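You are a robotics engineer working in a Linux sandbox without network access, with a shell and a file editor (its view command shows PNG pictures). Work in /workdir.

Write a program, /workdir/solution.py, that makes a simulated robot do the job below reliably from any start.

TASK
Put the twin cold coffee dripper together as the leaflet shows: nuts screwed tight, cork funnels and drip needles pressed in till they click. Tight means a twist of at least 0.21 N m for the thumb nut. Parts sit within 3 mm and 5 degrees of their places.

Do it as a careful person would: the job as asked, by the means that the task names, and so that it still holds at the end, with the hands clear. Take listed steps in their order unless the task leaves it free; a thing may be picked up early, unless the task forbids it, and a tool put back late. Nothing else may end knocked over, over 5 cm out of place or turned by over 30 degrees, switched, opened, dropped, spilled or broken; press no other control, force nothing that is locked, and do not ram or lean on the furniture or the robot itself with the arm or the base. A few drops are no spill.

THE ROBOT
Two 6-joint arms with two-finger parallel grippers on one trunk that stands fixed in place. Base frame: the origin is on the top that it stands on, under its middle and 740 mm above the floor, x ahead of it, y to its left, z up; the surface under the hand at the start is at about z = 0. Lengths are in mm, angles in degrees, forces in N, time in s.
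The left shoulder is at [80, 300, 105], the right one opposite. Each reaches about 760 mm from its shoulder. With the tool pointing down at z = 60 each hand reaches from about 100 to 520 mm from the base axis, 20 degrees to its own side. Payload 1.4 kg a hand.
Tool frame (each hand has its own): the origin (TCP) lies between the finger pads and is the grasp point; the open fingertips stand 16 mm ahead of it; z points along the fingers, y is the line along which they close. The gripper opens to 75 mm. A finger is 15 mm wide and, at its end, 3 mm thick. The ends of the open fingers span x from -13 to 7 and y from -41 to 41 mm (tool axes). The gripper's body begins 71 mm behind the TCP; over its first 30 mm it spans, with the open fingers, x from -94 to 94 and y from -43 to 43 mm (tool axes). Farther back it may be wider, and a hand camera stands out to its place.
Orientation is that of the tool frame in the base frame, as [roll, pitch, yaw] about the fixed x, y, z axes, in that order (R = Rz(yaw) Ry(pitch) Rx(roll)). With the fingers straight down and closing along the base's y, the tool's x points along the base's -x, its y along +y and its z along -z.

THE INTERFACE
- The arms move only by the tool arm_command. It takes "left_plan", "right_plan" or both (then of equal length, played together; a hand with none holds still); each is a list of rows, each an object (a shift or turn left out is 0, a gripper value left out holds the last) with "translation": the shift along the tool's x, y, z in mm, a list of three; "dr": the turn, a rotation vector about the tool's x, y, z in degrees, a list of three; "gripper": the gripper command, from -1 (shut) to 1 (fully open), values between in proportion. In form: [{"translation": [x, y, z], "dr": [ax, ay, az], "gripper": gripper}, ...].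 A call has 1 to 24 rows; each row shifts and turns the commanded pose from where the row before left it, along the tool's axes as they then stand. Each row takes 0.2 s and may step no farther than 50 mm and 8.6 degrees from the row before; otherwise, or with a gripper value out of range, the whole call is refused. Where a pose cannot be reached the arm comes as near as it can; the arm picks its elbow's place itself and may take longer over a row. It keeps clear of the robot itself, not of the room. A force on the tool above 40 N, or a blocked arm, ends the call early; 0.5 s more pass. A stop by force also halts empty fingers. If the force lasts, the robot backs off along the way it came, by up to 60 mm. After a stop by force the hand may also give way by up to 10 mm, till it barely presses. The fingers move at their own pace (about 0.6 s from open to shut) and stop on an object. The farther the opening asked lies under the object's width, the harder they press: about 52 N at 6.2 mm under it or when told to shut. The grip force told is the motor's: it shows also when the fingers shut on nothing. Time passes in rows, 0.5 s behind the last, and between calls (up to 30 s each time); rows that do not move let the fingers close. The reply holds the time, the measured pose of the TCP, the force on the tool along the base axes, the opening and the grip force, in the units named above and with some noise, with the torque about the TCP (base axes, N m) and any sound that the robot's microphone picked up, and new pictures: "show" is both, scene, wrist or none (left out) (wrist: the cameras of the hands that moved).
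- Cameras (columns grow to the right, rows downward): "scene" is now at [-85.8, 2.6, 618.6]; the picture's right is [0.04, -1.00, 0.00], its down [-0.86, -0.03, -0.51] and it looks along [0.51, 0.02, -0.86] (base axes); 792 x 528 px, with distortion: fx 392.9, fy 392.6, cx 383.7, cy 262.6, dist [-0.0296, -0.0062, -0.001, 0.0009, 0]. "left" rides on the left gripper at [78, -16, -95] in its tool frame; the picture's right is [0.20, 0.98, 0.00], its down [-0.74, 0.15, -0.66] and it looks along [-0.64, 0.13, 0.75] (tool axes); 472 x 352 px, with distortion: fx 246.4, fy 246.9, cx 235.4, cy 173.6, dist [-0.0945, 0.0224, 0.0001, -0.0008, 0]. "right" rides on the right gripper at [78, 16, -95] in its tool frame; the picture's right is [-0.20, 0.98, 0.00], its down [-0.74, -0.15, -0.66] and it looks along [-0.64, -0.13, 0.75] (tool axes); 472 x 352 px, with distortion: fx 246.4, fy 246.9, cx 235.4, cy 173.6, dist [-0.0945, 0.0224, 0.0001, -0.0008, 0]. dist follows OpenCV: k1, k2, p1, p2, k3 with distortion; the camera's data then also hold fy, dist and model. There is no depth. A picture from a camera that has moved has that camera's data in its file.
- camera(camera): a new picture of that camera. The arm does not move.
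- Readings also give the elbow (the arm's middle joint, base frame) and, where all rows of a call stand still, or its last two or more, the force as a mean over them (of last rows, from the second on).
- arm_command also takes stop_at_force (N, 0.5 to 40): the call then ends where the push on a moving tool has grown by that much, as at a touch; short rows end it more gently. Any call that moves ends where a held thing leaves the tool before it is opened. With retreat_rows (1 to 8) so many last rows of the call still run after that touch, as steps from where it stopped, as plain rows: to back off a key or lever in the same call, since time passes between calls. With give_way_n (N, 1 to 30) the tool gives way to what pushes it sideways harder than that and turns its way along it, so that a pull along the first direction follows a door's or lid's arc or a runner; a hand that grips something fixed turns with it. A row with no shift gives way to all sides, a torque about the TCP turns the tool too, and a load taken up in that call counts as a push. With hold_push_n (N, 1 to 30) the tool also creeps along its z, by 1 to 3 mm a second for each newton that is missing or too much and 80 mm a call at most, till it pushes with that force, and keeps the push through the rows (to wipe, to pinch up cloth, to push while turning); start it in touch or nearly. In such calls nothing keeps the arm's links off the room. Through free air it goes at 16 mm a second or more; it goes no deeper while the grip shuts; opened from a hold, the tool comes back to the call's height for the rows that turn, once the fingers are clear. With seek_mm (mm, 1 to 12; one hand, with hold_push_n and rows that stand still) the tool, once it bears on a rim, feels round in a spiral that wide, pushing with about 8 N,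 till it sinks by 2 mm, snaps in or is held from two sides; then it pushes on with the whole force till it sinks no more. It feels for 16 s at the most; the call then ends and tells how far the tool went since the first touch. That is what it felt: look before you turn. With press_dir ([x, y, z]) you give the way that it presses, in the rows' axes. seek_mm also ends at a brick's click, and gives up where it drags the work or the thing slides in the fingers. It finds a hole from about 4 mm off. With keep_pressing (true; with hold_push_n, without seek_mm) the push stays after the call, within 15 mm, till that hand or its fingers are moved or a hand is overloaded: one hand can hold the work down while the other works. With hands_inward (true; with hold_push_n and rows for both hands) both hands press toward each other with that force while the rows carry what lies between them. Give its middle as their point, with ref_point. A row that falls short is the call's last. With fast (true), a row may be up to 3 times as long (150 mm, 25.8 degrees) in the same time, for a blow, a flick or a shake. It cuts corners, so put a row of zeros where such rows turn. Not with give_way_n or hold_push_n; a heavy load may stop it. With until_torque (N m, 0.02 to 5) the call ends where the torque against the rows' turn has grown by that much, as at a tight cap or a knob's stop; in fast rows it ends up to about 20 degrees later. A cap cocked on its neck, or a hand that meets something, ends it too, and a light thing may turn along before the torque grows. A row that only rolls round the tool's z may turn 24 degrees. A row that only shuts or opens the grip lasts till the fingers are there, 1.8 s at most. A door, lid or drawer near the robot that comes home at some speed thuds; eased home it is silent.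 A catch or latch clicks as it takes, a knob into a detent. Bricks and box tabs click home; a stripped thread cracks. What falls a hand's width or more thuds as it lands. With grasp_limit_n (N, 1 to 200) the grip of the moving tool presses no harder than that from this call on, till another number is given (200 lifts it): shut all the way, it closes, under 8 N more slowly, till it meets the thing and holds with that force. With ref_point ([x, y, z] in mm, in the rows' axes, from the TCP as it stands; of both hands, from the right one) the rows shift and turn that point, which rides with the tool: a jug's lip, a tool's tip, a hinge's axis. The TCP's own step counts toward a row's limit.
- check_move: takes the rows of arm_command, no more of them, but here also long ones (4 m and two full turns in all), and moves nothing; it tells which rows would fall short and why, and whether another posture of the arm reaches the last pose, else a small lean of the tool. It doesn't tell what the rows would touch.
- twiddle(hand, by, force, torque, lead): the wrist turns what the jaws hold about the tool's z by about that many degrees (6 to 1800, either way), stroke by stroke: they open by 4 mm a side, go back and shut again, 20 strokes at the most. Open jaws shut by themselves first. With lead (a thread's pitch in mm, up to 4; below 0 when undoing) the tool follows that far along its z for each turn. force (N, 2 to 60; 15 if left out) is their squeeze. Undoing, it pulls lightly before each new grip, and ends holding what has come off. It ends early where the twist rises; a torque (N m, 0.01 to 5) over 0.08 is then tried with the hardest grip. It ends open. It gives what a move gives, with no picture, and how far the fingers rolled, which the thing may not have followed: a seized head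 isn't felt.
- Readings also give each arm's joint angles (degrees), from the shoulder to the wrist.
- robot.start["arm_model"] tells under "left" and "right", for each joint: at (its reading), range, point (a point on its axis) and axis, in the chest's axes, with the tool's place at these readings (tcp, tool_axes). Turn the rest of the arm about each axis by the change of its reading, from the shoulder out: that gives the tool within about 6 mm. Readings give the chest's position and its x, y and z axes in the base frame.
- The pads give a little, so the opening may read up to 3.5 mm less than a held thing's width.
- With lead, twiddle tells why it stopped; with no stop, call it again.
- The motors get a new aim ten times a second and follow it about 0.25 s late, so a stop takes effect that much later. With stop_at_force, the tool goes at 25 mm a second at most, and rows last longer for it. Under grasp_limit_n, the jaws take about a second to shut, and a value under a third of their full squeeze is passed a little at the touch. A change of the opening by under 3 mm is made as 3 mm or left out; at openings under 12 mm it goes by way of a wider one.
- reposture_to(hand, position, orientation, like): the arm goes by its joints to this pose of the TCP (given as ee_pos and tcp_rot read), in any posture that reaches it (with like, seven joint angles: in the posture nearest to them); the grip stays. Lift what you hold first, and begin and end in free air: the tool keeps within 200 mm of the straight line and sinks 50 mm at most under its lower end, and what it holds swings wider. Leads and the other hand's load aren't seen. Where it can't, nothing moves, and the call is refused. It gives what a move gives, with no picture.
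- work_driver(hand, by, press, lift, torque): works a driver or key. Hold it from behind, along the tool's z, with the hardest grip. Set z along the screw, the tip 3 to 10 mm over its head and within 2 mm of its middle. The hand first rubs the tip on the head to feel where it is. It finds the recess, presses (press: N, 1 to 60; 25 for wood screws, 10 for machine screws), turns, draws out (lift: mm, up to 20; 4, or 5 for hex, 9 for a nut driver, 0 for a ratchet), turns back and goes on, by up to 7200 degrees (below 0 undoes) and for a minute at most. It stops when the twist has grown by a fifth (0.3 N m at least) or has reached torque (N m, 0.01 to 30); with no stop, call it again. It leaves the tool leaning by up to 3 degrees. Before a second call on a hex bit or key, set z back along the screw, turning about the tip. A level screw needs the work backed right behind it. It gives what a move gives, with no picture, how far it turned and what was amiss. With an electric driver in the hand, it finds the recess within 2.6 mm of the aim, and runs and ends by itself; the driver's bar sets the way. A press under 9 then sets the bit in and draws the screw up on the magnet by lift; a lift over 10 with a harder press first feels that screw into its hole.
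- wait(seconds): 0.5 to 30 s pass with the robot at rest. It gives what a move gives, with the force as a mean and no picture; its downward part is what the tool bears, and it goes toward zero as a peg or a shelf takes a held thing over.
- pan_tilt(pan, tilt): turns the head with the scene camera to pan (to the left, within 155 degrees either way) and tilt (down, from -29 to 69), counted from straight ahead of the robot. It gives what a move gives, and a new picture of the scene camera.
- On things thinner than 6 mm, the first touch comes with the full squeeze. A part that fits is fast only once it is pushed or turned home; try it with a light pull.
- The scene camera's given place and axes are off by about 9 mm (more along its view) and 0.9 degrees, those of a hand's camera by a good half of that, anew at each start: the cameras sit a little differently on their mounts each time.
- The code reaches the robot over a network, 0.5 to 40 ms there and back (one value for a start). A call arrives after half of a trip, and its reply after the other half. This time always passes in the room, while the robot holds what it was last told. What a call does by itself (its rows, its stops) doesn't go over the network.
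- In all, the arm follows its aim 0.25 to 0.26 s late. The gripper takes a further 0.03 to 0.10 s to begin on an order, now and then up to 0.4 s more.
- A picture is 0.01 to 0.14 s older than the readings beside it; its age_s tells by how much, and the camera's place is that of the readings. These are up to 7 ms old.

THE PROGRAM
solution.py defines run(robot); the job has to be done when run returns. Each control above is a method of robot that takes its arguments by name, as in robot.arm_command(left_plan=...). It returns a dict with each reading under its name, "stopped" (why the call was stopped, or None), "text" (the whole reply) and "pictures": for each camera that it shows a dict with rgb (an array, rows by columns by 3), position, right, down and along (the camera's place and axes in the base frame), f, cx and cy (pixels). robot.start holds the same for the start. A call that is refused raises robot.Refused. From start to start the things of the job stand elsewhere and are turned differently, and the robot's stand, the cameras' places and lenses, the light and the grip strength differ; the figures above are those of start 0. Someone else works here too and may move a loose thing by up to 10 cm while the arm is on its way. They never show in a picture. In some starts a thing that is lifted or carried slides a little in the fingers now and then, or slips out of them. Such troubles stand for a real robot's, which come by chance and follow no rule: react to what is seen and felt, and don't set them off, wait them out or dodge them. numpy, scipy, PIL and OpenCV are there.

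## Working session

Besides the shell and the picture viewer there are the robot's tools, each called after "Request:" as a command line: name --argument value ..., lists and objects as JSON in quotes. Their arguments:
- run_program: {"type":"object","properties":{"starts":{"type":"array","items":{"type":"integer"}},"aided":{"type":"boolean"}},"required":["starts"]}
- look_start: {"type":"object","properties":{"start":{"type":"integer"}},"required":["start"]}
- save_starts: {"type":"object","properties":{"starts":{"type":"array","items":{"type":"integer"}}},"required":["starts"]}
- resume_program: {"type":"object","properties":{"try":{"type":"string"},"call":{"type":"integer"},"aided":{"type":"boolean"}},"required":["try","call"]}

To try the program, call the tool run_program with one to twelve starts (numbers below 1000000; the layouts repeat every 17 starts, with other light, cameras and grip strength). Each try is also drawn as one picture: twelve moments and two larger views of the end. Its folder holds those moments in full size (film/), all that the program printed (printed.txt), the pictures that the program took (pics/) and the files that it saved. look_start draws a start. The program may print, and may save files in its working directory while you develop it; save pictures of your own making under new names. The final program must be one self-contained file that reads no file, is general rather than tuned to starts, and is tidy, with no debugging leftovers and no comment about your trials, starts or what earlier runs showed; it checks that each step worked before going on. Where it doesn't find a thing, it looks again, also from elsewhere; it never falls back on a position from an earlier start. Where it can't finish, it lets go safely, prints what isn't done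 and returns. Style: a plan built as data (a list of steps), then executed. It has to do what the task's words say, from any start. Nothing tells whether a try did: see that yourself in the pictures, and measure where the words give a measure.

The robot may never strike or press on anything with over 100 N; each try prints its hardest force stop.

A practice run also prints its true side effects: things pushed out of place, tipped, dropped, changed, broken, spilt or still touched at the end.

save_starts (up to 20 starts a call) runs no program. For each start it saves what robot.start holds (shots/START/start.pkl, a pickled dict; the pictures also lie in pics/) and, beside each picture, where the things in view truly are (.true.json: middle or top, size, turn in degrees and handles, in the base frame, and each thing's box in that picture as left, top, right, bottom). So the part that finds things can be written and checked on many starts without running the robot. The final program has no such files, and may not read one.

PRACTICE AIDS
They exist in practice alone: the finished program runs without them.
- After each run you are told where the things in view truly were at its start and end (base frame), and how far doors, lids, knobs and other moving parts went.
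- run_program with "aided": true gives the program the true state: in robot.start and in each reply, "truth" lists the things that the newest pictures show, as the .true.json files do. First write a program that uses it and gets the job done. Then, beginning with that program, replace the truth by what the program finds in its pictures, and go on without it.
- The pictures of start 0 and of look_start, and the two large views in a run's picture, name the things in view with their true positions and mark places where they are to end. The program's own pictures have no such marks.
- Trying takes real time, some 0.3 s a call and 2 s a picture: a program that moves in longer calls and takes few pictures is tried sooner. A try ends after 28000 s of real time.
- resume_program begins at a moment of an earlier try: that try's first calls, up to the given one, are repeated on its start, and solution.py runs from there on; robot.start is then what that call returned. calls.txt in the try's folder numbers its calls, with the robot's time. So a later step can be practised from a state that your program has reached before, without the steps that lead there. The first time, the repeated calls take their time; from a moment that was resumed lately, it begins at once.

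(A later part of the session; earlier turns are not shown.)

```bash
cd /workdir; cat src/j*
```

```text
# ---------------------------------------------------------------------------
# Handling the parts
# ---------------------------------------------------------------------------
HOVER = 10.0  # height over a rim from which the hand looks before it goes in
PRESSING_FORCES = (19, 19, 19, 19, 22, 22, 22, 26, 26, 26, 30, 30)  # N, one after the other
PRELOAD = 12.0  # N with which a press begins
PRELOAD_LEAD = 66.0  # by which the aim may lead for that; the robot stops an arm that trails by much more
AT_EASE = (-1.2, 0.0, -6.0)  # the aim at which the hand neither lifts nor drags a part that it has pressed in
THREAD_TURNS, THREAD_PITCH = 6.0, 1.0
TIGHT_TWIST = 0.30  # N m; safely over what is asked, and under that at which the fingers slip
LEAST_TWIST = 0.25  # as the mean of many readings, where the fingers do slip


def spiral(count):
    """Offsets along and across the camera's view that cover ever more ground around the middle."""
    return [np.sqrt(k) * np.array([1.4 * np.cos(2.4 * k), 0.8 * np.sin(2.4 * k), 0]) for k in range(count)]


def looks_seated(thing, off):
    """Whether a part that seems to be off its place by a shift and a turn may still be in it; it cannot be too low."""
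    return norm(off[:2]) < 5 and off[2] < 3.5 and norm(off[3:5]) < (3.5 if thing.shape.height > 50 else 6)


class Job(Workplace):
    """The steps of the plan."""

    def __init__(self, robot):
        super().__init__(robot)
        self.turned = {}  # degrees by which each nut has been screwed down
        self.slides = []  # a part for each time that it has seemed to slide
        self.fastened = set()  # the parts that have clicked or are tight

    # -- places ---------------------------------------------------------------

    def seat_pose(self, step):
        return self.world.seat(*step.key)

    def beside(self, step):
        return [thing for (kind, place), thing in self.world.fitted.items() if kind in SEATS[step.kind].beside and place * step.place >= 0]

    def seat_berth(self, step):
        seat, world = SEATS[step.kind], self.world
        assembly = [world.base, *world.fitted.values()]
        obstacles = [thing for thing in world.things if thing.kind != step.kind or thing in assembly]
        return Berth(step.kind, HOLDS[step.kind], raised(self.seat_pose(step), seat.stop), seat.rims[0] + HOVER - seat.stop,
                     obstacles, world.clutter, self.beside(step), assembly)

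    def sources(self, kind):
        """Berths of the parts that are still to be fitted; of one alone, if that is astray."""
        world, berths = self.world, []
        loose = [thing for thing in world.of_kind(kind) if thing not in world.fitted.values()]
        for thing in [thing for thing in loose if world.astray(thing)][:1] or loose:
            hold, surface = hold_for(kind, thing.pose), apply(thing.pose, thing.shape.surface)
            touching = [other for other in world.things if other is not thing and other.distance(surface).min() < 3]
            lift = max(hold.lift, (SEATS[kind].rims[0] + HOVER) * world.on_base(thing))
            berths.append(Berth(kind, hold, thing.pose, lift, world.things, world.clutter, [thing] + touching))
        return berths

    def free_spots(self, kind, hold, tilt):
        """Berths where a part can be left on the bare table, the roomiest first; the shelf goes back on its rest."""
        world = self.world
        obstacles = [thing for thing in world.things if thing is not self.arm.load]
        if tilt:
            stances = [resting(kind, tilt, yaw) for yaw in range(0, 360 if tilt < 180 else 1, 45)]
        else:
            stances = [turn(Z, yaw_of(world.base.pose) + yaw) for yaw in {"leg": (0, 90), "needle": (), "shelf": ()}.get(kind, (0,))]
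            for rest in world.of_kind("shelf rest") if kind == "shelf" else ():
                yield Berth(kind, hold, raised(rest.pose, rest.shape.height), hold.lift, obstacles, world.clutter, [rest], [rest])
        places = np.array([(x, y, 0) for x in range(140, 500, 20) for y in range(-600, 601, 20)], float)
        room = np.min([thing.distance(places + 10 * UP) for thing in obstacles + ROBOT_BODY + [world.clutter]], 0)
        room[~world.near_base(places, 380)] = 0
        while room.max() > 50:
            place = places[room.argmax()]
            room[norm(places - place, axis=1) < 50] = 0
            for stance in stances:
                yield Berth(kind, hold, shift(*place) @ stance, hold.lift, obstacles, world.clutter, mates=[])

    # -- going down to a berth and back up --------------------------------------

    def descend(self, way):
        """From the top of a way up to where it becomes straight, and a picture from there."""
        self.way_out = within_range(way)
        return self.arm.view(self.arm.follow(way[:-SLANT_STEPS - 2:-1], rest=2, show="wrist"))

    def mark_way_out(self, berth, grasp):
        """Leave by the way up from a berth rather than by the way the hand came, if the arm reaches all along it."""
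        way = berth.way_up(self.arm, grasp)
        if not np.isnan(way).any():
            self.way_out = way

    def leave(self):
        """Back up to the height for travelling, and a picture from there."""
        arm, way = self.arm, self.way_out
        self.way_out = []
        nearest = norm(arm.tool(way)[:, :3, 3] - arm.tool()[:3, 3], axis=1).argmin()
        return arm.view(arm.follow(way[min(nearest + 1, len(way) - 1):] + arm.bias, rest=2, show="wrist"))

    def steer(self, poses, **options):
        """Move the load through nearby poses."""
        return self.arm.glide(self.holding(np.array(poses)), **options)

    def holding(self, poses):
        arm = self.arm
        return arm.eased(poses @ inv(arm.grip), arm.hold.cant, arm.grip[:3, 3])

    def height_over(self, goal):
        return self.arm.load.foot[2] - goal[2, 3]

    # -- taking -----------------------------------------------------------------

    def fetch(self, step):
        """Take up a part in such a way that it can be brought to its place."""
        for attempt in range(10):
            if not self.world.searched or not self.sources(step.kind):
                self.search()
            if not self.sources(step.kind):
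                self.world.trust_hint(step.kind)
            sources, seat = self.sources(step.kind), self.seat_berth(step)
            if not sources:
                raise DeadEnd(f"no {step.kind} is to be found")
            carry = self.next_carry(sources, seat)
            if self.take(carry, wary=attempt < 3):
                if carry.target is seat:
                    return
                self.set_down(carry.target)
        raise Trouble(f"the {step.kind} is not where it seemed to be")

    def next_carry(self, sources, seat):
        """The way to bring a part to its seat or, if it lies awkwardly, to a handier spot first."""
        kind, hold, thing = seat.kind, sources[0].hold, sources[0].close[0]
        direct = Carry(NO_MERIT) if self.world.astray(thing) and kind != "needle" else best_carry(sources, seat, self.arms)
        if direct.merit > GOOD_MERIT:
            return direct
        options = [replace(direct, merit=direct.merit + DETOUR)] if direct.arm else []
        tilts = (0,) if thing.upright else [tilt for tilt in righting_tilts(kind) if -45 < tilt_of(thing.pose) - tilt < MOST_TURN]
        for tilt, spot in ((tilt, spot) for tilt in tilts for spot in self.free_spots(kind, hold, tilt)):
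            carry, cost = best_carry(sources, spot, self.arms, staging=True), 25 * (tilt > LYING)
            onward = self.onward_carry(spot, seat) if carry.arm else carry
            if onward.arm:
                options.append(replace(carry, merit=min(carry.merit, onward.merit - 10) - cost))
            if any(option.merit > GOOD_MERIT + DETOUR - cost - 2 * len(options) for option in options):  # ever less choosy
                break
        if not options:
            self.world.lose(thing)
            raise Trouble(f"neither hand can get at the {kind} where it seems to be")
        return max(options, key=lambda option: option.merit)

    def onward_carry(self, spot, seat):
        """The carry that would have to follow, were a part left at a spot."""
        tilt, stood = tilt_of(spot.pose), standing(*spot.pose[:2, 3], 0, yaw_of(spot.pose))
        stop = (replace(spot, pose=stood) if 0 < tilt < LYING else spot).as_source()
        if tilt < LYING or spot.kind == "needle":
            return best_carry([stop], seat, self.arms)
        risen = stood @ resting(spot.kind, max(less for less in righting_tilts(spot.kind) if less < tilt - 1), 0)
        return best_carry([stop], replace(spot, hold=stop.hold, pose=risen), self.arms, staging=True)

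    def take(self, carry, wary):
        """Take up a part; tells whether things were as expected, and it did. If wary, it checks the neighbours, and the part twice."""
        self.use(carry.arm)
        arm, world, source = self.arm, self.world, carry.source
        thing, hold = source.close[0], source.hold
        DEV("take", thing.kind, thing.foot, arm.name, carry.merit, 180 - tilt_of(carry.grasp), heading_of(thing.pose @ carry.grasp), "to", carry.target.pose[:3, 3], tilt_of(carry.target.pose))
        views = [self.go_and_look(source.way_up(arm, carry.grasp)[-1], hold.opening)]
        near = [other for other in world.things if other.kind in LOOSE_KINDS and other not in world.fitted.values()
                and other is not thing and wary and norm(other.foot - thing.foot) < 200 and views[0].steepness(other.foot) > 0.5]
        as_known = world.review(views[0], [thing] + near)
        DEV("view", "approach", views[0], [thing] + near, world.things)
        if as_known:
            views.append(self.descend(replace(source, pose=thing.pose).way_up(arm, carry.grasp)))
            as_known = world.review(views[1], [thing] * wary)
            if not as_known:
                DEV("view", "look", views[1], [thing], world.things)
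                views.append(self.leave())
        if not as_known:
            world.find_missing(views[-1], but=[thing.kind] * world.astray(thing))
            if thing not in world.things:
                arm.shunned.append(views[0].reading)
            return False
        if thing.kind in world.lost_kinds and correct_way_up(views, thing, world.things):
            self.leave()
            return False
        pose = pinpoint(views, thing, world.things)
        DEV("view", "look", views[1], [Thing(thing.kind, pose)], [other for other in world.things if other is not thing])
        DEV("truth", arm, Thing(thing.kind, pose))
        self.mark_way_out(replace(source, pose=pose), carry.grasp)
        tool = pose @ carry.grasp
        heights = np.linspace(source.lift, 1, int(source.lift / 10) + 2)[1:]
        try:
            arm.glide(arm.eased(np.array([raised(tool, height) for height in heights]), hold.cant, hold.pads))
            arm.settle(tool)
            self.close_on(source)
        except Trouble:
            if thing.kind in LOOSE_KINDS or world.astray(thing):  # it may not lie as it seemed, or have been pushed
                world.lose(thing)
            raise
        slip = difference(inv(arm.tool()) @ pose, inv(carry.grasp), hold.pads)
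        arm.load, arm.hold, arm.grip = thing, hold, nudge(slip * [1, 0, 1, 0, 1, 0], hold.pads) @ inv(carry.grasp)
        DEV("gripped", arm.opening, slip)
        if thing.kind == "shelf" and not world.of_kind("shelf rest"):
            world.things.append(Thing("shelf rest", pose @ shift(z=-FIXTURES["shelf"][0])))
        self.check_load(self.leave(), carry.target)
        return True

    def check_load(self, view, target):
        """Make sure that the part is still between the fingers, and that it has not slid on its way to a seat."""
        arm, thing = self.arm, self.arm.load
        if abs(arm.opening - arm.hold.width) > 5:
            raise Trouble(f"the {thing.kind} has left the fingers")
        others = [other for other in self.world.things if other is not thing]
        slid, proof = find_slide(view, thing, arm.tool() @ shift(*arm.hold.pads), opaque(others))
        DEV("truth", arm, thing)
        DEV("view", "inhand", view, [slid if proof > arm.hold.proof else thing], others)
        if proof > arm.hold.proof * (1 + 0.6 * self.slides.count(thing)):  # a misleading glint would show again each time
            DEV("SLID", slid.foot - thing.foot, proof)
            self.slides.append(thing)
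            thing.pose, arm.grip = slid.pose, inv(arm.tool()) @ slid.pose
            if self.world.base in target.mates and thing.kind != "needle":
                raise Trouble(f"the {thing.kind} has slid in the fingers")

    # -- putting ----------------------------------------------------------------

    def bring(self, berth):
        """Carry the load to just above a berth. Returns its turn there, and a picture."""
        arm = self.arm
        merit, grasp = berth.best(arm, inv(arm.grip))
        DEV("bring", merit, heading_of(berth.pose @ grasp))
        if merit < NO_MERIT:
            raise Trouble(f"the {berth.kind} cannot be brought there as it is held")
        spin = grasp @ arm.grip
        self.check_load(self.go_and_look(berth.way_up(arm, grasp)[-1]), berth)
        view = self.descend(berth.way_up(arm, spin @ inv(arm.grip)))
        self.check_load(view, berth)
        return spin, view

    def set_down(self, spot):
        goal = spot.pose @ self.bring(spot)[0]
        self.poise(raised(goal, 12), 2.0)
        self.touch_down(goal, -5, 3.5)

    def put_straight_down(self):
        load, self.way_out = self.arm.load, self.arm.joints[None]
        height = apply(load.pose, load.shape.surface)[:, 2].min()
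        self.touch_down(raised(load.pose, -height), height - 6, 14)

    def touch_down(self, goal, start, lag):
        """Lower the load from a height over a pose till it lags by so much, and leave it there."""
        for height in np.arange(start, -36, -6):
            if not self.lower(goal, height, height + lag, 0):
                break
        self.let_go(shift(*(self.arm.load.foot - goal[:3, 3])[:2]) @ goal)
        self.leave()

    def put_aside(self, upright=False):
        """Set the load down on the best of the free spots, if there is any; lying only if it has to be, and may."""
        arm = self.arm
        for tilt in (0,) if upright else dict.fromkeys((0, *righting_tilts(arm.load.kind))):
            spots = list(self.free_spots(arm.load.kind, arm.hold, tilt))
            merits = [spot.best(arm, inv(arm.grip))[0] - 0.02 * norm(spot.pose[:3, 3] - arm.load.foot) for spot in spots]
            if max(merits, default=NO_MERIT) > NO_MERIT:
                return self.set_down(spots[np.argmax(merits)])

    def let_go(self, pose):
        thing, self.arm.load = self.arm.load, None
        thing.pose = pose
        self.release(self.arm.hold.opening)
        if any(abs(tilt_of(pose) - tilt) < 5 for tilt in TIPPING_TILTS.get(thing.kind, ())):
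            self.world.lose(thing)
< truncated lines 270-282 >
...2]) < tolerance and abs(error[2]) < 3.5
            DEV("poise", error)
            if norm(error) > 20:
                arm.shunned.append(arm.joints)
                raise Trouble(f"the {arm.load.kind} has met something")
            arm.learn_bias(self.holding(pose), 0.3 if good else 0.7)
            if good:
                return

    def lower(self, goal, end, enough, shove):
        """Lower the load to a height over a pose, with a push if it sticks; tells whether it came down far enough."""
        arm, start = self.arm, self.height_over(goal)
        if start > end + 2:
            self.steer([raised(goal, height) for height in np.linspace(start, end, int((start - end) / 4) + 2)[1:]])
        if shove and self.height_over(goal) > enough:
            DEV("shove", shove, self.height_over(goal))
            joints = arm.joints_for(self.holding(raised(goal, end + 2)))
            arm.follow([joints + arm.bias + shove * arm.give(joints, arm.grip[:3, 3])], rest=0)
        DEV("lower", difference(arm.load.pose, goal, arm.load.foot), end, enough)
        return self.height_over(goal) < enough

    def pass_rim(self, goal, rim, end, shove, allowance):
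        """Try to bring the load past a rim and on down to a height; tells whether it went in, allowing for an error in its height."""
        self.poise(raised(goal, rim + 5))
        if rim - end > 6:
            if not self.lower(goal, rim - 6, rim - 3.5 + allowance, shove):
                return False
            goal = shift(*(self.arm.load.foot - goal[:3, 3]) * [0.5, 0.5, 0]) @ goal
        return self.lower(goal, end - 2, end + min(3, 0.4 * rim) + allowance, shove)

    def rise(self, goal, height):
        """Bring the load back up to a height over a pose, and take a picture from there."""
        heights = np.linspace(self.height_over(goal), height, int(abs(height - self.height_over(goal)) / 8) + 2)
        return self.arm.view(self.steer([raised(goal, height) for height in heights], rest=1, show="wrist"))

    def fit(self, step):
        """Put a part in its place."""
        seat = SEATS[step.kind]
        if step.key in self.world.fitted:
            return
        if not self.arm.load:
            self.fetch(step)
        arm, thing, berth = self.arm, self.arm.load, self.seat_berth(step)
        spin, view = self.bring(berth)
        arm.clicked = False
        for rim, end in zip(seat.rims, [rim + HOVER for rim in seat.rims[1:]] + [seat.stop]):
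            for number, offset in enumerate(spiral(seat.pecks)):
                goal = self.seat_for_arm(step, view) @ spin
                DEV("goal", offset, difference(goal, self.seat_pose(step) @ spin, goal[:3, 3]))
                goal = shift(*apply(turn(Z, heading_of(arm.tool())), offset + [seat.lead, 0, 0])) @ goal
                if self.pass_rim(goal, rim, end, seat.shove, min(0.6 * number, 1.5) * (rim < 8)):
                    break
                view = self.rise(goal, rim + HOVER)
                self.check_load(view, berth)
            else:
                raise Trouble(f"the {step.kind} does not go in")
            if end > seat.stop:
                view = arm.view()
        self.world.fitted[step.key] = thing
        self.turned[thing] = 0.0
        if arm.clicked:
            self.fastened.add(thing)
        self.let_go(raised(self.seat_pose(step), seat.rest * (not arm.clicked)) @ spin)
        if not self.seems_seated(self.leave(), step):
            self.inspect(step)

    def seat_for_arm(self, step, view):
        """A seat in terms of the arm. The shelf hides its own, so it is taken to be off as much as the place where the shelf lay."""
        if step.kind == "shelf":
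            rest = self.world.of_kind("shelf rest")[0]
            error = inv(self.world.surveyed["shelf"]) @ raised(rest.pose, rest.shape.height)
            if norm(error[:3, 3]) < 8 and abs(yaw_of(error)) < 1:
                return self.seat_pose(step) @ error
        return Sighting(self.world, view, step).seat()

    def seems_seated(self, view, step):
        """Whether one picture leaves no doubt that a part sits in its place."""
        world = self.world
        thing = world.fitted.pop(step.key)
        sighting = Sighting(world, view, step)
        world.fitted[step.key] = thing
        expected = sighting.seat() @ inv(self.seat_pose(step)) @ thing.pose
        view, others = view.suited_to(thing.kind), [seen for other, seen in sighting.copies.items() if other is not thing]
        seated, astray = thing.close_up(expected), thing.close_up(expected)
        align([view], [seated], others, expected, [1.5, 1.5, 1.5, 0.7, 0.7, 0], search=True)
        off = align([view], [astray], others, expected, [3, 3, 4, 4, 4, 0], search=True)
        match, rival = view.bears_out(seated, others), view.bears_out(astray, others)
        DEV("VERIFY", str(step), off, match, rival)
        DEV("view", "verify", view, [astray], others)
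        DEV("truth", self.arm, thing)
        return match > 0.5 * sure(thing.kind) and (rival < 1.15 * match + 0.03 or looks_seated(thing, off))

    def inspect(self, step):
        """Make sure from two sides that a part sits in its place; if it does not, it counts as a loose part again."""
        world, thing = self.world, self.world.fitted[step.key]
        views = self.close_ups(thing)
        if not views:
            return
        seen, credit = world.examine(views, thing)
        DEV("truth", self.arm, seen)
        [DEV("view", "examine", view, [seen], [other for other in world.things if other is not thing]) for view in views]
        DEV("INSPECT", difference(seen.pose, thing.pose, thing.middle))
        if credit > 0.6 * BORNE_OUT and looks_seated(thing, difference(seen.pose, thing.pose, thing.middle)):
            return
        del world.fitted[step.key]
        self.fastened.discard(thing)
        if credit < BORNE_OUT:
            world.lose(thing)
            raise Trouble(f"the {thing.kind} is not in its place")
        thing.pose = seen.pose
        raise Trouble(f"the {thing.kind} sits askew")

    # -- fastening --------------------------------------------------------------

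    def fastening_berth(self, step):
        world, thing, seat = self.world, self.world.fitted[step.key], SEATS[step.kind]
        return Berth(step.kind, HOLDS[seat.handle or step.kind], standing(*thing.foot, yaw_of(world.base.pose)), 18,
                     world.things, world.clutter, [thing] + self.beside(step), force=seat.force)

    def approach(self, step, berth, arm, grasp):
        """Bring the hand down to a part that is in its place; returns its berth as the camera sees it."""
        self.use(arm)
        way = berth.way_up(arm, grasp)
        self.go(way[-1], berth.hold.opening)
        seen = Sighting(self.world, self.descend(way), step).seat()
        berth = replace(berth, pose=seen @ inv(self.seat_pose(step)) @ berth.pose)
        self.mark_way_out(berth, grasp)
        arm.glide([raised(berth.pose, height) @ grasp for height in (10, 5, 1)])
        arm.settle(berth.pose @ grasp)
        return berth

    def close_on(self, berth):
        arm = self.arm
        arm.follow([arm.aim], opening=0, rest=4)
        if abs(arm.opening - berth.hold.width) > 4:
            arm.shunned.append(arm.joints)
            raise Trouble(f"the fingers did not close on the {berth.kind}")

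    def press(self, step):
        """Press a part in till it clicks."""
        self.fit(step)
        thing = self.world.fitted[step.key]
        if thing in self.fastened:
            return
        berth = self.fastening_berth(step)
        hold, carry = berth.hold, best_carry([berth], berth, self.arms)
        if carry.arm is None:
            raise Trouble(f"neither hand can press the {step.kind}")
        carry.arm.clicked = False
        self.approach(step, berth, carry.arm, carry.grasp)
        DEV("stack", self, step, "open")
        if hold.width < hold.opening:
            self.close_on(berth)
        arm, start = self.arm, self.arm.joints
        DEV("stack", self, step, "shut")
        with suppress(Trouble):  # under this strain the arm may count as blocked; the click alone tells
            self.bear_down(hold.pads)
        if arm.clicked:
            self.fastened.add(thing)
            thing.pose = self.seat_pose(step)
        DEV("stack", self, step, "click")
        arm.resync(arm.joints_for(shift(*apply(turn(Z, heading_of(arm.tool())), AT_EASE)) @ arm.tool(start)))
        DEV("stack", self, step, "relax")
        self.release(hold.opening)
        DEV("stack", self, step, "free")
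        self.leave()
        if thing not in self.fastened:
            arm.shunned.append(start)
            raise Trouble(f"the {step.kind} did not click")

    def bear_down(self, point):
        """Press straight down with a point of the tool, ever harder, till something clicks."""
        arm, start = self.arm, self.arm.joints
        give, preload = arm.give(start, point), min(PRELOAD, PRELOAD_LEAD / arm.softness(start, point))
        DEV("softness", arm.name, arm.softness(start, point), 180 - tilt_of(arm.tool()), heading_of(arm.tool()))
        arm.follow([start + share * preload * give for share in (0.5, 0.5, 1)], rest=0)
        way, spin = (give @ arm.jacobian(start, point)).reshape(2, 3) @ link_poses(arm.aim, arm.side)[-1][:3, :3]
        for force in PRESSING_FORCES:
            if not arm.clicked:
                arm.command([{"dr": spin.tolist()}] * 2, hold_push_n=force, press_dir=(way / norm(way)).tolist())
                DEV("press", force, apply(arm.tool(), point) - apply(arm.tool(start), point))

    def best_stroke(self, berth):
        """The arm and the grasp for the longest clockwise stroke about a nut, and its length."""
        turns, options = np.arange(350, -1, -10.0), []
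        for rank, arm in enumerate(self.arms):
            for lean in HOLDS["nut"].leans:
                grasps = turn(Z, turns) @ HOLDS["nut"].grasp(lean)
                merits = berth.merits(arm, grasps)
                for steps in range(4, 15):
                    worst = np.min([np.roll(merits, -k) for k in range(steps + 1)], 0)
                    options.append((4 * steps + worst.max() - 6 * rank - 0.3 * abs(lean - 22), arm, grasps[worst.argmax()], 10.0 * steps))
        merit, arm, grasp, stroke = max(options, key=lambda option: option[0])
        if merit < NO_MERIT:
            raise Trouble("neither hand can turn the nut")
        DEV("stroke", arm.name, merit, 180 - tilt_of(grasp), heading_of(grasp), stroke)
        return arm, grasp, stroke

    def tighten(self, step):
        """Screw a nut down stroke by stroke, till the wrist feels that it is tight."""
        self.fit(step)
        nut, hold, berth = self.world.fitted[step.key], HOLDS["nut"], self.fastening_berth(step)
        if nut in self.fastened:
            return
        arm, grasp, stroke = self.best_stroke(berth)
        berth = self.approach(step, berth, arm, grasp)
        seat = raised(berth.pose, -self.nut_height(nut))

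        def swing(start, end, pace, opening, pause, rest):
            """Set the fingers, wait so many rows for them, and turn the hand about the nut."""
            angles = np.linspace(start, end, int(np.ceil(abs(end - start) / pace)) + 1)[1:]
            aims = arm.joints_for(raised(seat, self.nut_height(nut) - 0.5) @ turn(Z, -angles) @ grasp) + arm.bias
            arm.send([arm.aim] * pause + [*aims] + [aims[-1]] * rest, {0: opening}, fast=True)

        idle, twists, angle = [0.055], [0.0], 0.0  # idle: the twists that the joints' friction alone shows
        limit = max(self.turned[nut], 360 * THREAD_TURNS) + 400
        while nut not in self.fastened and self.turned[nut] < limit:
            if angle > stroke - 5:
                swing(angle, 0, 23, hold.opening - 6, 2, 1)
                angle = 0.0
            free = 360 * THREAD_TURNS - 120 - self.turned[nut]
            by = min(stroke - angle, free if free > 24 else 24 if twists[-1] < 0.07 else 9 if twists[-1] < 0.18 else 5)
            swing(angle, angle + by, 17, 0, 0 if angle else 3, 2)
            angle, self.turned[nut] = angle + by, self.turned[nut] + by
            nut.pose = raised(self.seat_pose(step), self.nut_height(nut))
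            if abs(arm.opening - hold.width) > 4:
                raise Trouble("the fingers lost the nut")
            if free > 24:
                idle.append(arm.twist)
            twists.append(arm.twist - np.median(idle))
            DEV("twist", self.turned[nut], twists[-1], arm.aim - arm.joints, arm.reply[f"{arm.name}_moment"], arm.opening)
            if twists[-1] > TIGHT_TWIST or np.mean(twists[-8:]) > LEAST_TWIST:
                self.fastened.add(nut)
        self.mark_way_out(replace(berth, pose=seat), turn(Z, -angle) @ grasp)
        arm.follow([arm.aim], opening=hold.opening, rest=3)
        self.leave()
        if nut not in self.fastened:
            raise Trouble("the nut does not get tight")

    def nut_height(self, nut):
        return THREAD_PITCH * max(0.0, THREAD_TURNS - self.turned[nut] / 360)

    # -- when things go wrong -----------------------------------------------------

    def recover(self):
        """Relax the arm and bring it up into free air, with whatever it still holds."""
        arm = self.arm
        arm.resync()
        if arm.load and abs(arm.opening - arm.hold.width) > 5:
            self.world.lose(arm.load)
            arm.load = None
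        if not arm.load:
            arm.follow([arm.aim], opening=min(FULL_OPENING, max(arm.opening + 16, 34)), rest=3)
        if len(self.way_out):
            self.leave()

    def start_afresh(self, step):
        """After trouble, set down what is held so as to take it anew, or see whether the step's part is still in its place."""
        self.recover()
        if self.arm.load:
            self.put_aside(upright=self.seat_berth(step).best(self.arm, inv(self.arm.grip))[0] > NO_MERIT)
        elif step.key in self.world.fitted:
            with suppress(Trouble):
                self.inspect(step)

    def attempt(self, step, tries=8):
        for number in range(1, tries + 1):
            try:
                if number > 1:
                    self.start_afresh(step)
                DEV("step", self, step)
                return getattr(self, step.action)(step)
            except Exception as trouble:
                DEV("TROUBLE", str(step), trouble, *[] if isinstance(trouble, Trouble) else ["CRASH", traceback.format_exc()])
                if number == tries or isinstance(trouble, DeadEnd):
                    raise

    def withdraw(self):
        """Put down what is still in the hand, at worst right where it is, and get the hands clear."""
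        for put_down in [self.put_aside] * 2 + [self.put_straight_down] * 3:
            with suppress(Exception):
                self.recover()
                if self.arm.load:
                    put_down()
                if not self.arm.load:
                    return self.park()
```

```bash
cd /workdir; cat dev/harness.py; cat dev/build.py; sed -n 268,284p src/j_job.py
```

```text
import pickle,time,sys,os,traceback
np.set_printoptions(precision=2,suppress=True,linewidth=250)
NAMES={'coffee flask':'flask','cork funnel':'cork','dripper leg':'leg','dripper shelf':'shelf','thumb nut':'nut','grounds cup':'cup','mesh filter':'filter','water tank':'tank','drip needle':'needle','tank lid':'lid'}
class Log:
    def __init__(s,r,n=0): s.r=r; s.start=r.start; s.Refused=r.Refused; s.f=open('log.txt','w'); s.n=n; s.k=0; s.t0=time.time(); s.truth=[]; s.clock=0; s.y0=0
    def __getattr__(s,n):
        def f(**k):
            t=time.time()
            try: o=getattr(s.r,n)(**k)
            except s.r.Refused as e: s.say('  REFUSED',n,e);raise
            s.n+=1;s.clock=o.get('clock',s.clock)
            if o.get('pictures'): s.truth=o.get('truth',[])
            h='left' if 'left_plan' in k or k.get('hand')=='left' or k.get('camera')=='left' else 'right'
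            extra={a:b for a,b in o.items() if not a.startswith(('left_','right_','chest','head','text','truth','pictures','clock','left joints','right joints')) and b is not None}
            s.say(f"  #{s.n} {n} {h} t={o.get('clock')} real={time.time()-t:.1f} rows={len(k.get(h+'_plan',[]))} F={o.get(h+'_contact_force')} w={o.get(h+'_grip_width')} {extra or ''}")
            return o
        return f
    def say(s,*a): print(*[round(x,2) if isinstance(x,float) else x for x in a],file=s.f,flush=True)
def draw(view,things,others=None,S=2,col=(0,255,0),img=None):
    if img is None: img=cv2.resize(view.rgb,None,fx=S,fy=S,interpolation=cv2.INTER_CUBIC)
    for t in things:
        P,_=view.visible_edges(t,things if others is None else others,5)
        for u in view.project(P): cv2.circle(img,tuple(np.round(((u+.5)*S-.5)*8).astype(int)),7,col,-1,cv2.LINE_AA,3)
    return img
class Pk(pickle.Pickler):
    def persistent_id(s,o):
        if o is LOG: return ('log',)
        if isinstance(o,type) and globals().get(o.__name__) is o and o.__module__==Thing.__module__: return ('cls',o.__name__)
        if isinstance(o,Shape):
            for k,v in SHAPES.items():
                if v is o: return ('shape',k)
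        if isinstance(o,View): return ('none',)
class Upk(pickle.Unpickler):
    def persistent_load(s,p): return LOG if p[0]=='log' else globals()[p[1]] if p[0]=='cls' else SHAPES[p[1]] if p[0]=='shape' else None
def DEV(tag,*a):
    if tag=='view':
        name,view,things,others=a;LOG.k+=1;f=f'v{LOG.k:03d}_{name}.jpg';cv2.imwrite(f,np.ascontiguousarray(draw(view,things,others)[...,::-1]),[1,88]);LOG.say('   pic',f)
    elif tag=='changes':
        v,ch,new=a;im=v.rgb.copy();im[ch]=im[ch]*0.6+[0,0,100];im[new>0]=[255,0,0];LOG.k+=1;f=f'v{LOG.k:03d}_changes.jpg';cv2.imwrite(f,np.ascontiguousarray(im[...,::-1]),[1,88]);LOG.say('   pic',f)
    elif tag=='truth':
        arm,th=a;c=[t for t in LOG.truth if NAMES.get(t['name'])==th.kind];mid=apply(th.pose,[0,0,th.shape.height/2])
        if c:
            t=min(c,key=lambda t:norm(np.array(t['centre'])-mid));LOG.say('   truth',th.kind,t['centre'],t['foot_top_z'],'tilt',t['tilt'],'yaw',t['yaw'],'| believed-true',mid[:2]-t['centre'][:2],round(th.foot[2]-t['foot_top_z'][0],1),'tilt',round(tilt_of(th.pose),1))
    elif tag=='stack':
        job,step,label=a
        if step.kind=='needle':
            arm=job.arm;LOG.camera(camera=arm.name);p=job.seat_pose(step)[:2,3]
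            LOG.say('STACK',step.place,label,round(heading_of(arm.tool())),apply(arm.tool(),HOLDS['needle'].pads).round(2).tolist(),[(NAMES[t['name']],t['centre'],t['tilt']) for t in LOG.truth if NAMES.get(t['name']) in('needle','tank','cup') and norm(np.array(t['centre'][:2])-p)<25])
    elif tag=='world':
        LOG.y0=a[0].world.base.foot[1]
        for t in a[0].world.things: LOG.say('   thing',t.kind,t.foot,round(yaw_of(t.pose),1))
        for x in a[0].arms: LOG.say('   errors',x.name,x.errors)
    elif tag=='step':
        job,step=a;f=f'state_{LOG.n}.pkl';c=job.world.clutter;c.field=c.field.astype(np.float16);Pk(open(f,'wb')).dump((job,step));c.field=c.field.astype(float)
        LOG.say('STEP',str(step),f,'sim',LOG.clock,'real',round(time.time()-LOG.t0))
    else: LOG.say(tag,*a)
_run=run
def run(robot):
    global LOG
    conf=eval(open('/workdir/dev/conf.txt').read());LOG=Log(robot)
    try:
        if isinstance(conf.get('resume'),list):
            clock=lambda f:float([l for l in open('/workdir/runs/'+f.split('/')[0]+'/log.txt') if l.startswith('STEP') and f.split('/')[1] in l][0].split()[-3])
            conf['resume']=min(conf['resume'],key=lambda f:abs(clock(f)-robot.start['clock']))
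        if conf.get('resume'):
            LOG.n=int(conf['resume'].split('_')[-1][:-4]);job,step=Upk(open('/workdir/runs/'+conf['resume'],'rb')).load();job.world.clutter.field=job.world.clutter.field.astype(float);job.world.clutter.__dict__.setdefault('furniture',[]);job.__dict__.setdefault('slides',[]);job.world.__dict__.setdefault('lost_kinds',set());job.world.__dict__.setdefault('surveyed',{t.kind:t.pose for t in job.world.first_seen});job.world.hints=[]
            for a in job.arms: a.__dict__.setdefault('hold',a.load and HOLDS[a.load.kind])
            plan=build_plan();plan=plan[plan.index(step):][:conf.get('steps',99)]
            if conf.get('exp'): exec(open('/workdir/dev/'+conf['exp']).read(),dict(globals(),job=job,step=step))
            else:
                for st in plan: job.attempt(st)
                job.withdraw()
        else:
            if conf.get('steps'):
                full=build_plan();globals()['build_plan']=lambda:full[:conf['steps']]
            LOG.say('cwd',os.getcwd());dice=np.random.default_rng(int(abs(robot.start['left_ee_pos'][0])*10+abs(robot.start['right_ee_pos'][2])*1e4))
            if dice.random()<conf.get('inspect',0):
                old=Job.seems_seated;Job.seems_seated=lambda *a:old(*a) and False
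            if conf.get('drop'):
                todo=[k for k in conf['drop'] if dice.random()<conf.get('share',1)];send=Arm.send
                def dropping(self,aims,openings,show='none',**o):
                    if self.load and not openings and len(aims)>7 and self.load.kind in todo and dice.random()<0.4:
                        todo.remove(self.load.kind);k=int(dice.integers(4,len(aims)))
                        send(self,aims[:k],{k-3:min(self.opening+7,75)});send(self,[self.aim]*3,{0:0});LOG.say('NOTE dropped',self.load.kind,self.load.foot,self.reply.get('heard'))
                        raise Trouble('dropped for practice')
                    return send(self,aims,openings,show,**o)
                Arm.send=dropping
            if conf.get('exp'):
                job=Job(LOG);job.survey();exec(open('/workdir/dev/'+conf['exp']).read(),dict(globals(),job=job,conf=conf,dice=dice))
            else: _run(LOG)
    except Exception: LOG.say('CRASH',traceback.format_exc());print('CRASH',traceback.format_exc()[-300:])
    if not conf.get('resume'): LOG.pan_tilt(pan=float(np.degrees(np.arctan2(LOG.y0,450))),tilt=48.)
    LOG.say('FINAL',[(NAMES.get(t['name'],t['name']),t['centre'],t['tilt']) for t in LOG.truth])
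    LOG.say('END sim',LOG.clock,'real',round(time.time()-LOG.t0),'cpu',round(time.process_time()),'rss',__import__('resource').getrusage(0).ru_maxrss//1024)
import glob,sys
out=''.join(open(f).read() for f in sorted(glob.glob('/workdir/src/[a-z]_*.py')))
if 'final' in sys.argv: out=''.join(l for l in out.splitlines(True) if 'DEV(' not in l)
else: out+='\n\n'+open('/workdir/dev/harness.py').read()
open('/workdir/solution.py','w').write(out);compile(out,'solution.py','exec');print(len(out.split('\n')),'lines')
        if any(abs(tilt_of(pose) - tilt) < 5 for tilt in TIPPING_TILTS.get(thing.kind, ())):
            self.world.lose(thing)

    def release(self, opening):
        """Take the strain off the arm, then open the fingers."""
        self.arm.follow([self.arm.joints], rest=0)
        self.arm.follow([self.arm.aim], opening=opening, rest=3)

    def poise(self, pose, tolerance=0.9):
        """Bring the load to rest at a pose, always coming from above so that the joints' friction acts alike."""
        arm = self.arm
        for _ in range(5):
            self.steer([raised(pose, height) for height in (5.5, 5.5, 2.5, 0)])
            error = arm.load.foot - pose[:3, 3]
            good = norm(error[:2]) < tolerance and abs(error[2]) < 3.5
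            DEV("poise", error)
            if norm(error) > 20:
```

```bash
cd /workdir; cat src/i_workplace.py src/z_main.py
```

```text
# ---------------------------------------------------------------------------
# Getting about, and looking around
# ---------------------------------------------------------------------------
CAMERA_DOUBT = [2, 2, 2, 0.3, 0.3, 0.3]  # how far off a calibrated camera may still be
MOST_ACROSS = 60.0  # degrees by which an arm swings towards the mast for a look
BORNE_OUT = 0.85  # the share of its usual credit that an examined part needs


class Workplace:
    """The robot at its table. One arm works at a time; the other is parked behind its shoulder."""

    def __init__(self, robot):
        self.robot, self.world = robot, World()
        self.arms = [Arm(robot, name) for name in SIDES]
        self.head = Head(robot, self.arms)
        self.way_out = []  # postures that lead back from where the hand is going

    @property
    def arm(self):
        return self.arms[0]

    def use(self, arm):
        if arm is not self.arm:
            self.park()
            self.arms.reverse()

    def park(self):
        self.go(PARKED[self.arm.side], rest=0)

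    def clearance(self, arm, opening=FULL_OPENING):
        cargo = apply(arm.grip, arm.load.shape.surface) if arm.load else None
        return Clearance(arm, self.world.things, self.world.clutter, arm.opening if arm.load else max(opening, arm.opening), cargo)

    def go(self, posture, opening=None, **options):
        """Take the arm to a posture by a free way, halting briefly at each corner."""
        arm = self.arm
        route = find_route(arm.aim, within_range(posture), self.clearance(arm, opening or 0))
        DEV("route", len(route), posture)
        back = [*route[::-1], arm.aim]
        self.way_out = np.vstack([np.linspace(a, b, int(travel(a, b) / 35) + 2) for a, b in zip(back, back[1:])])
        arm.bias = np.zeros(6)
        reply = arm.follow(np.repeat(route, 2, 0)[:-1], opening, **options)
        self.way_out = []
        return reply

    def go_and_look(self, posture, opening=None):
        return self.arm.view(self.go(posture, opening, rest=2, show="wrist"))

    def viewpoint(self, arm, target, distance, postures=(), eyes=()):
        """The best posture from which a hand's camera sees a place, and its merit; unlike some postures, and away from some eyes."""
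        grids = np.meshgrid(np.arange(0, 360, 20.0), [20.0, 35.0, 50.0, 65.0, 80.0], np.arange(0, 360, 30.0), [0.0, 50.0, 100.0])
        azimuth, elevation, roll, further = (grid.ravel() for grid in grids)
        cameras = shift(*target) @ turn(Z, azimuth) @ turn(Y, 90 + elevation)
        sights = cameras[:, :3, 2].copy()
        cameras[:, :3, 3] -= (distance + further)[:, None] * sights
        cameras = cameras @ turn(Z, roll) @ turn(X, -15)
        joints = arm.joints_for(cameras @ inv(arm.mount))
        merits = 0.5 * elevation - 0.03 * travel(joints, arm.aim) - 0.4 * further
        if len(postures):
            merits += 0.6 * np.min([np.minimum(norm((joints - other)[:, 3:], axis=1), 70) for other in postures], 0)
        if len(eyes):
            merits += 70 * np.min([np.minimum(norm(sights - (target - eye) / norm(target - eye), axis=1), 0.8) for eye in eyes], 0)
        usable = np.flatnonzero((arm.margin(joints) > 4) & (arm.side * joints[:, 0] > -MOST_ACROSS) & (elevation > 30 - 0.1 * target[2]))
        clearance = self.clearance(arm)
        for k in usable[np.argsort(-merits[usable])]:
            hidden = any(thing.hides(target[None], cameras[k, :3, 3])[0] for thing in self.world.things + ROBOT_BODY
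                         if thing.distance(target) > 0)
            if not hidden and (clearance(joints[k]) > TRAVEL_ROOM + 15).all():
                return merits[k], joints[k]
        return NO_MERIT, None

    def look_at(self, target, distance, earlier=()):
        """A picture of a place by the hand that is better placed for it, from another side than earlier ones; None where there is none."""
        options = [(*self.viewpoint(arm, target, distance, eyes=[view.eye for view in earlier]), arm) for arm in self.arms]
        _, posture, arm = max(options, key=lambda option: option[0] + 12 * (option[2] is self.arm))
        if posture is not None:
            self.use(arm)
            return self.go_and_look(posture, FULL_OPENING)

    def close_ups(self, thing):
        """Pictures of a part from two sides, as far as a hand's camera gets there."""
        others, views = [other for other in self.world.things if other is not thing], []
        top = np.r_[thing.middle[:2], apply(thing.pose, thing.shape.surface)[:, 2].max() - 2]
        for _ in range(2):
            view = self.look_at(top, 150 + 0.6 * thing.shape.extent, views)
            if view:
                locate_camera(view, others, top, CAMERA_DOUBT)
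                views.append(view)
        return views

    def survey(self):
        """Find out where things are, and where the hands and cameras truly are."""
        world = self.world
        for arm in self.arms:
            mounted = arm.find_camera_mount(self.robot.start)
            arm.resync()
            arm.follow([np.r_[arm.aim[0], TRAVEL_POSTURE[1:]], np.r_[90 * arm.side, TRAVEL_POSTURE[1:]], PARKED[arm.side]], FULL_OPENING)
            if not mounted:
                arm.find_camera_mount(self.robot.camera(camera=arm.name))
        overview, views = self.find_fixtures()
        world.find_missing(overview)
        fit_together([overview], world.things, [self.head], (3, 2, 1.5))
        for view in views:
            if view is not overview:
                view.pose = self.head.camera(view.reading)
                locate_camera(view, world.things, world.base.foot, CAMERA_DOUBT)
                world.find_missing(view)
        world.overviews = views
        world.map_clutter()
        DEV("view", "overview", overview, world.things, world.things)
        close_ups = []
        for arm in sorted(self.arms, key=lambda arm: arm.side * world.base.foot[1]):
            self.use(arm)
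            close_ups += self.calibration_views()
        fit_together([overview] + close_ups, world.things, [self.head, *self.arms], (4, 3, 2, 2, 1.5, 1.5))
        for view in views:
            if view is not overview:
                locate_camera(view, world.things, world.base.foot, CAMERA_DOUBT)
        for view in close_ups:
            DEV("view", "calibration", view, world.things, world.things)
            world.find_missing(view)
        self.search(views + close_ups)
        world.map_clutter()
        world.surveyed = {thing.kind: thing.pose for thing in world.things if thing.kind in FIXTURES}
        DEV("world", self)

    def find_fixtures(self):
        """Look over the table till the fixtures are found. Returns the view that showed the last of them, and its like."""
        for tilt, least in (self.head.tilt, 0.5), (52, 0.44), (60, 0.34):
            self.head.tilt = tilt
            views = self.head.sweep()
            for view, depth in product(views, (0, -16, 16, -32, 32)):  # by which the camera may be off along its view
                if not self.world.things:
                    self.head.errors[Z] = depth
                elif depth:
                    continue
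                view.pose = self.head.camera(view.reading)
                if self.world.find_fixtures(view, least):
                    return view, views
        raise Trouble("the base, the shelf and the racks are not all to be seen")

    def calibration_views(self):
        """Calibrate the arm at work on three views of the base from different sides."""
        arm, things, target = self.arm, self.world.things, self.world.base.foot + 20 * UP
        views, tried = [], []
        for distance in (340, 300, 260, 320, 280, 340):
            _, posture = self.viewpoint(arm, target, distance, tried)
            if posture is None:
                continue
            tried.append(posture)
            view = self.go_and_look(posture)
            locate_camera(view, things, target, [9, 9, 6, 1.5, 1.5, 1.5] if views else [26, 26, 14, 4, 4, 4])
            DEV("calibration", arm.name, overall_agreement(view, things, things))
            if overall_agreement(view, things, things) > 0.3:
                views.append(view)
                calibrate(arm, views)
            if len(views) == 3:
                return views
        raise Trouble(f"the {arm.name} hand's camera does not make out the base")

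    def search(self, views=()):
        """Look around for the missing parts. One that has been lost may have fallen, and is where the table looks different."""
        world, views, tried, doubted = self.world, list(views), [], []
        lost = world.lost_kinds.intersection(world.missing(SEATS))
        if lost:
            self.park()
            world.changes = Changes(zip(world.overviews, self.head.sweep()), world)
        for number in range(14):
            if not world.missing(SEATS):
                break
            place = world.lost_at if lost and number == 0 else world.next_look(views, tried)
            tried.append(np.r_[place[:2], world.level_at(place) + 15])
            DEV("search", world.missing(SEATS), tried[-1])
            view = self.look_at(tried[-1], 230, views[-2:])
            if view:
                views.append(view)
                world.find_missing(view, but=lost)
                DEV("view", "search", view, world.things, world.things)
                for kind in world.missing(sorted(lost)):
                    self.follow_up(world.suspects(view, kind), doubted)
        world.searched, world.changes = True, None

    def follow_up(self, suspects, doubted):
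        """Look closely at the likeliest of some suspects that have not been doubted before, and keep the first that is borne out."""
        def fresh(suspect):
            return all(other.kind != suspect.kind or norm((other.middle - suspect.middle) / [1, 1, 0.7]) > 25 for other in doubted)

        for glimpse, suspect in islice((item for item in suspects if fresh(item[1])), 2):
            doubted.append(suspect)
            views = self.close_ups(suspect)
            if views:
                seen, credit = self.world.identify(views, suspect)
                DEV("truth", self.arm, seen)
                [DEV("view", "identify", view, [seen], self.world.things) for view in views]
                if max(credit, 1.1 * np.sqrt(max(credit, 0) * glimpse)) > BORNE_OUT:
                    return self.world.things.append(seen)
                if credit > 0.5:
                    self.world.hints.append((credit, seen, views[-1].eye))


def run(robot):
    job, plan = Job(robot), build_plan()
    try:
        job.survey()
        while plan:
            job.attempt(plan[0])
            plan.pop(0)
    except Exception as trouble:
        print(f"Stopped, because {trouble}. Not done: {', '.join(map(str, plan))}.")
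    if job.world.clutter:
        job.withdraw()
```

```bash
cd /workdir; echo "{'drop':['cup','flask','nut','tank','lid','cork','filter'],'share':0.27}" > dev/conf.txt; python3 dev/build.py; cp -r src /tmp/src_ctx20a
```

```text
2816 lines
```

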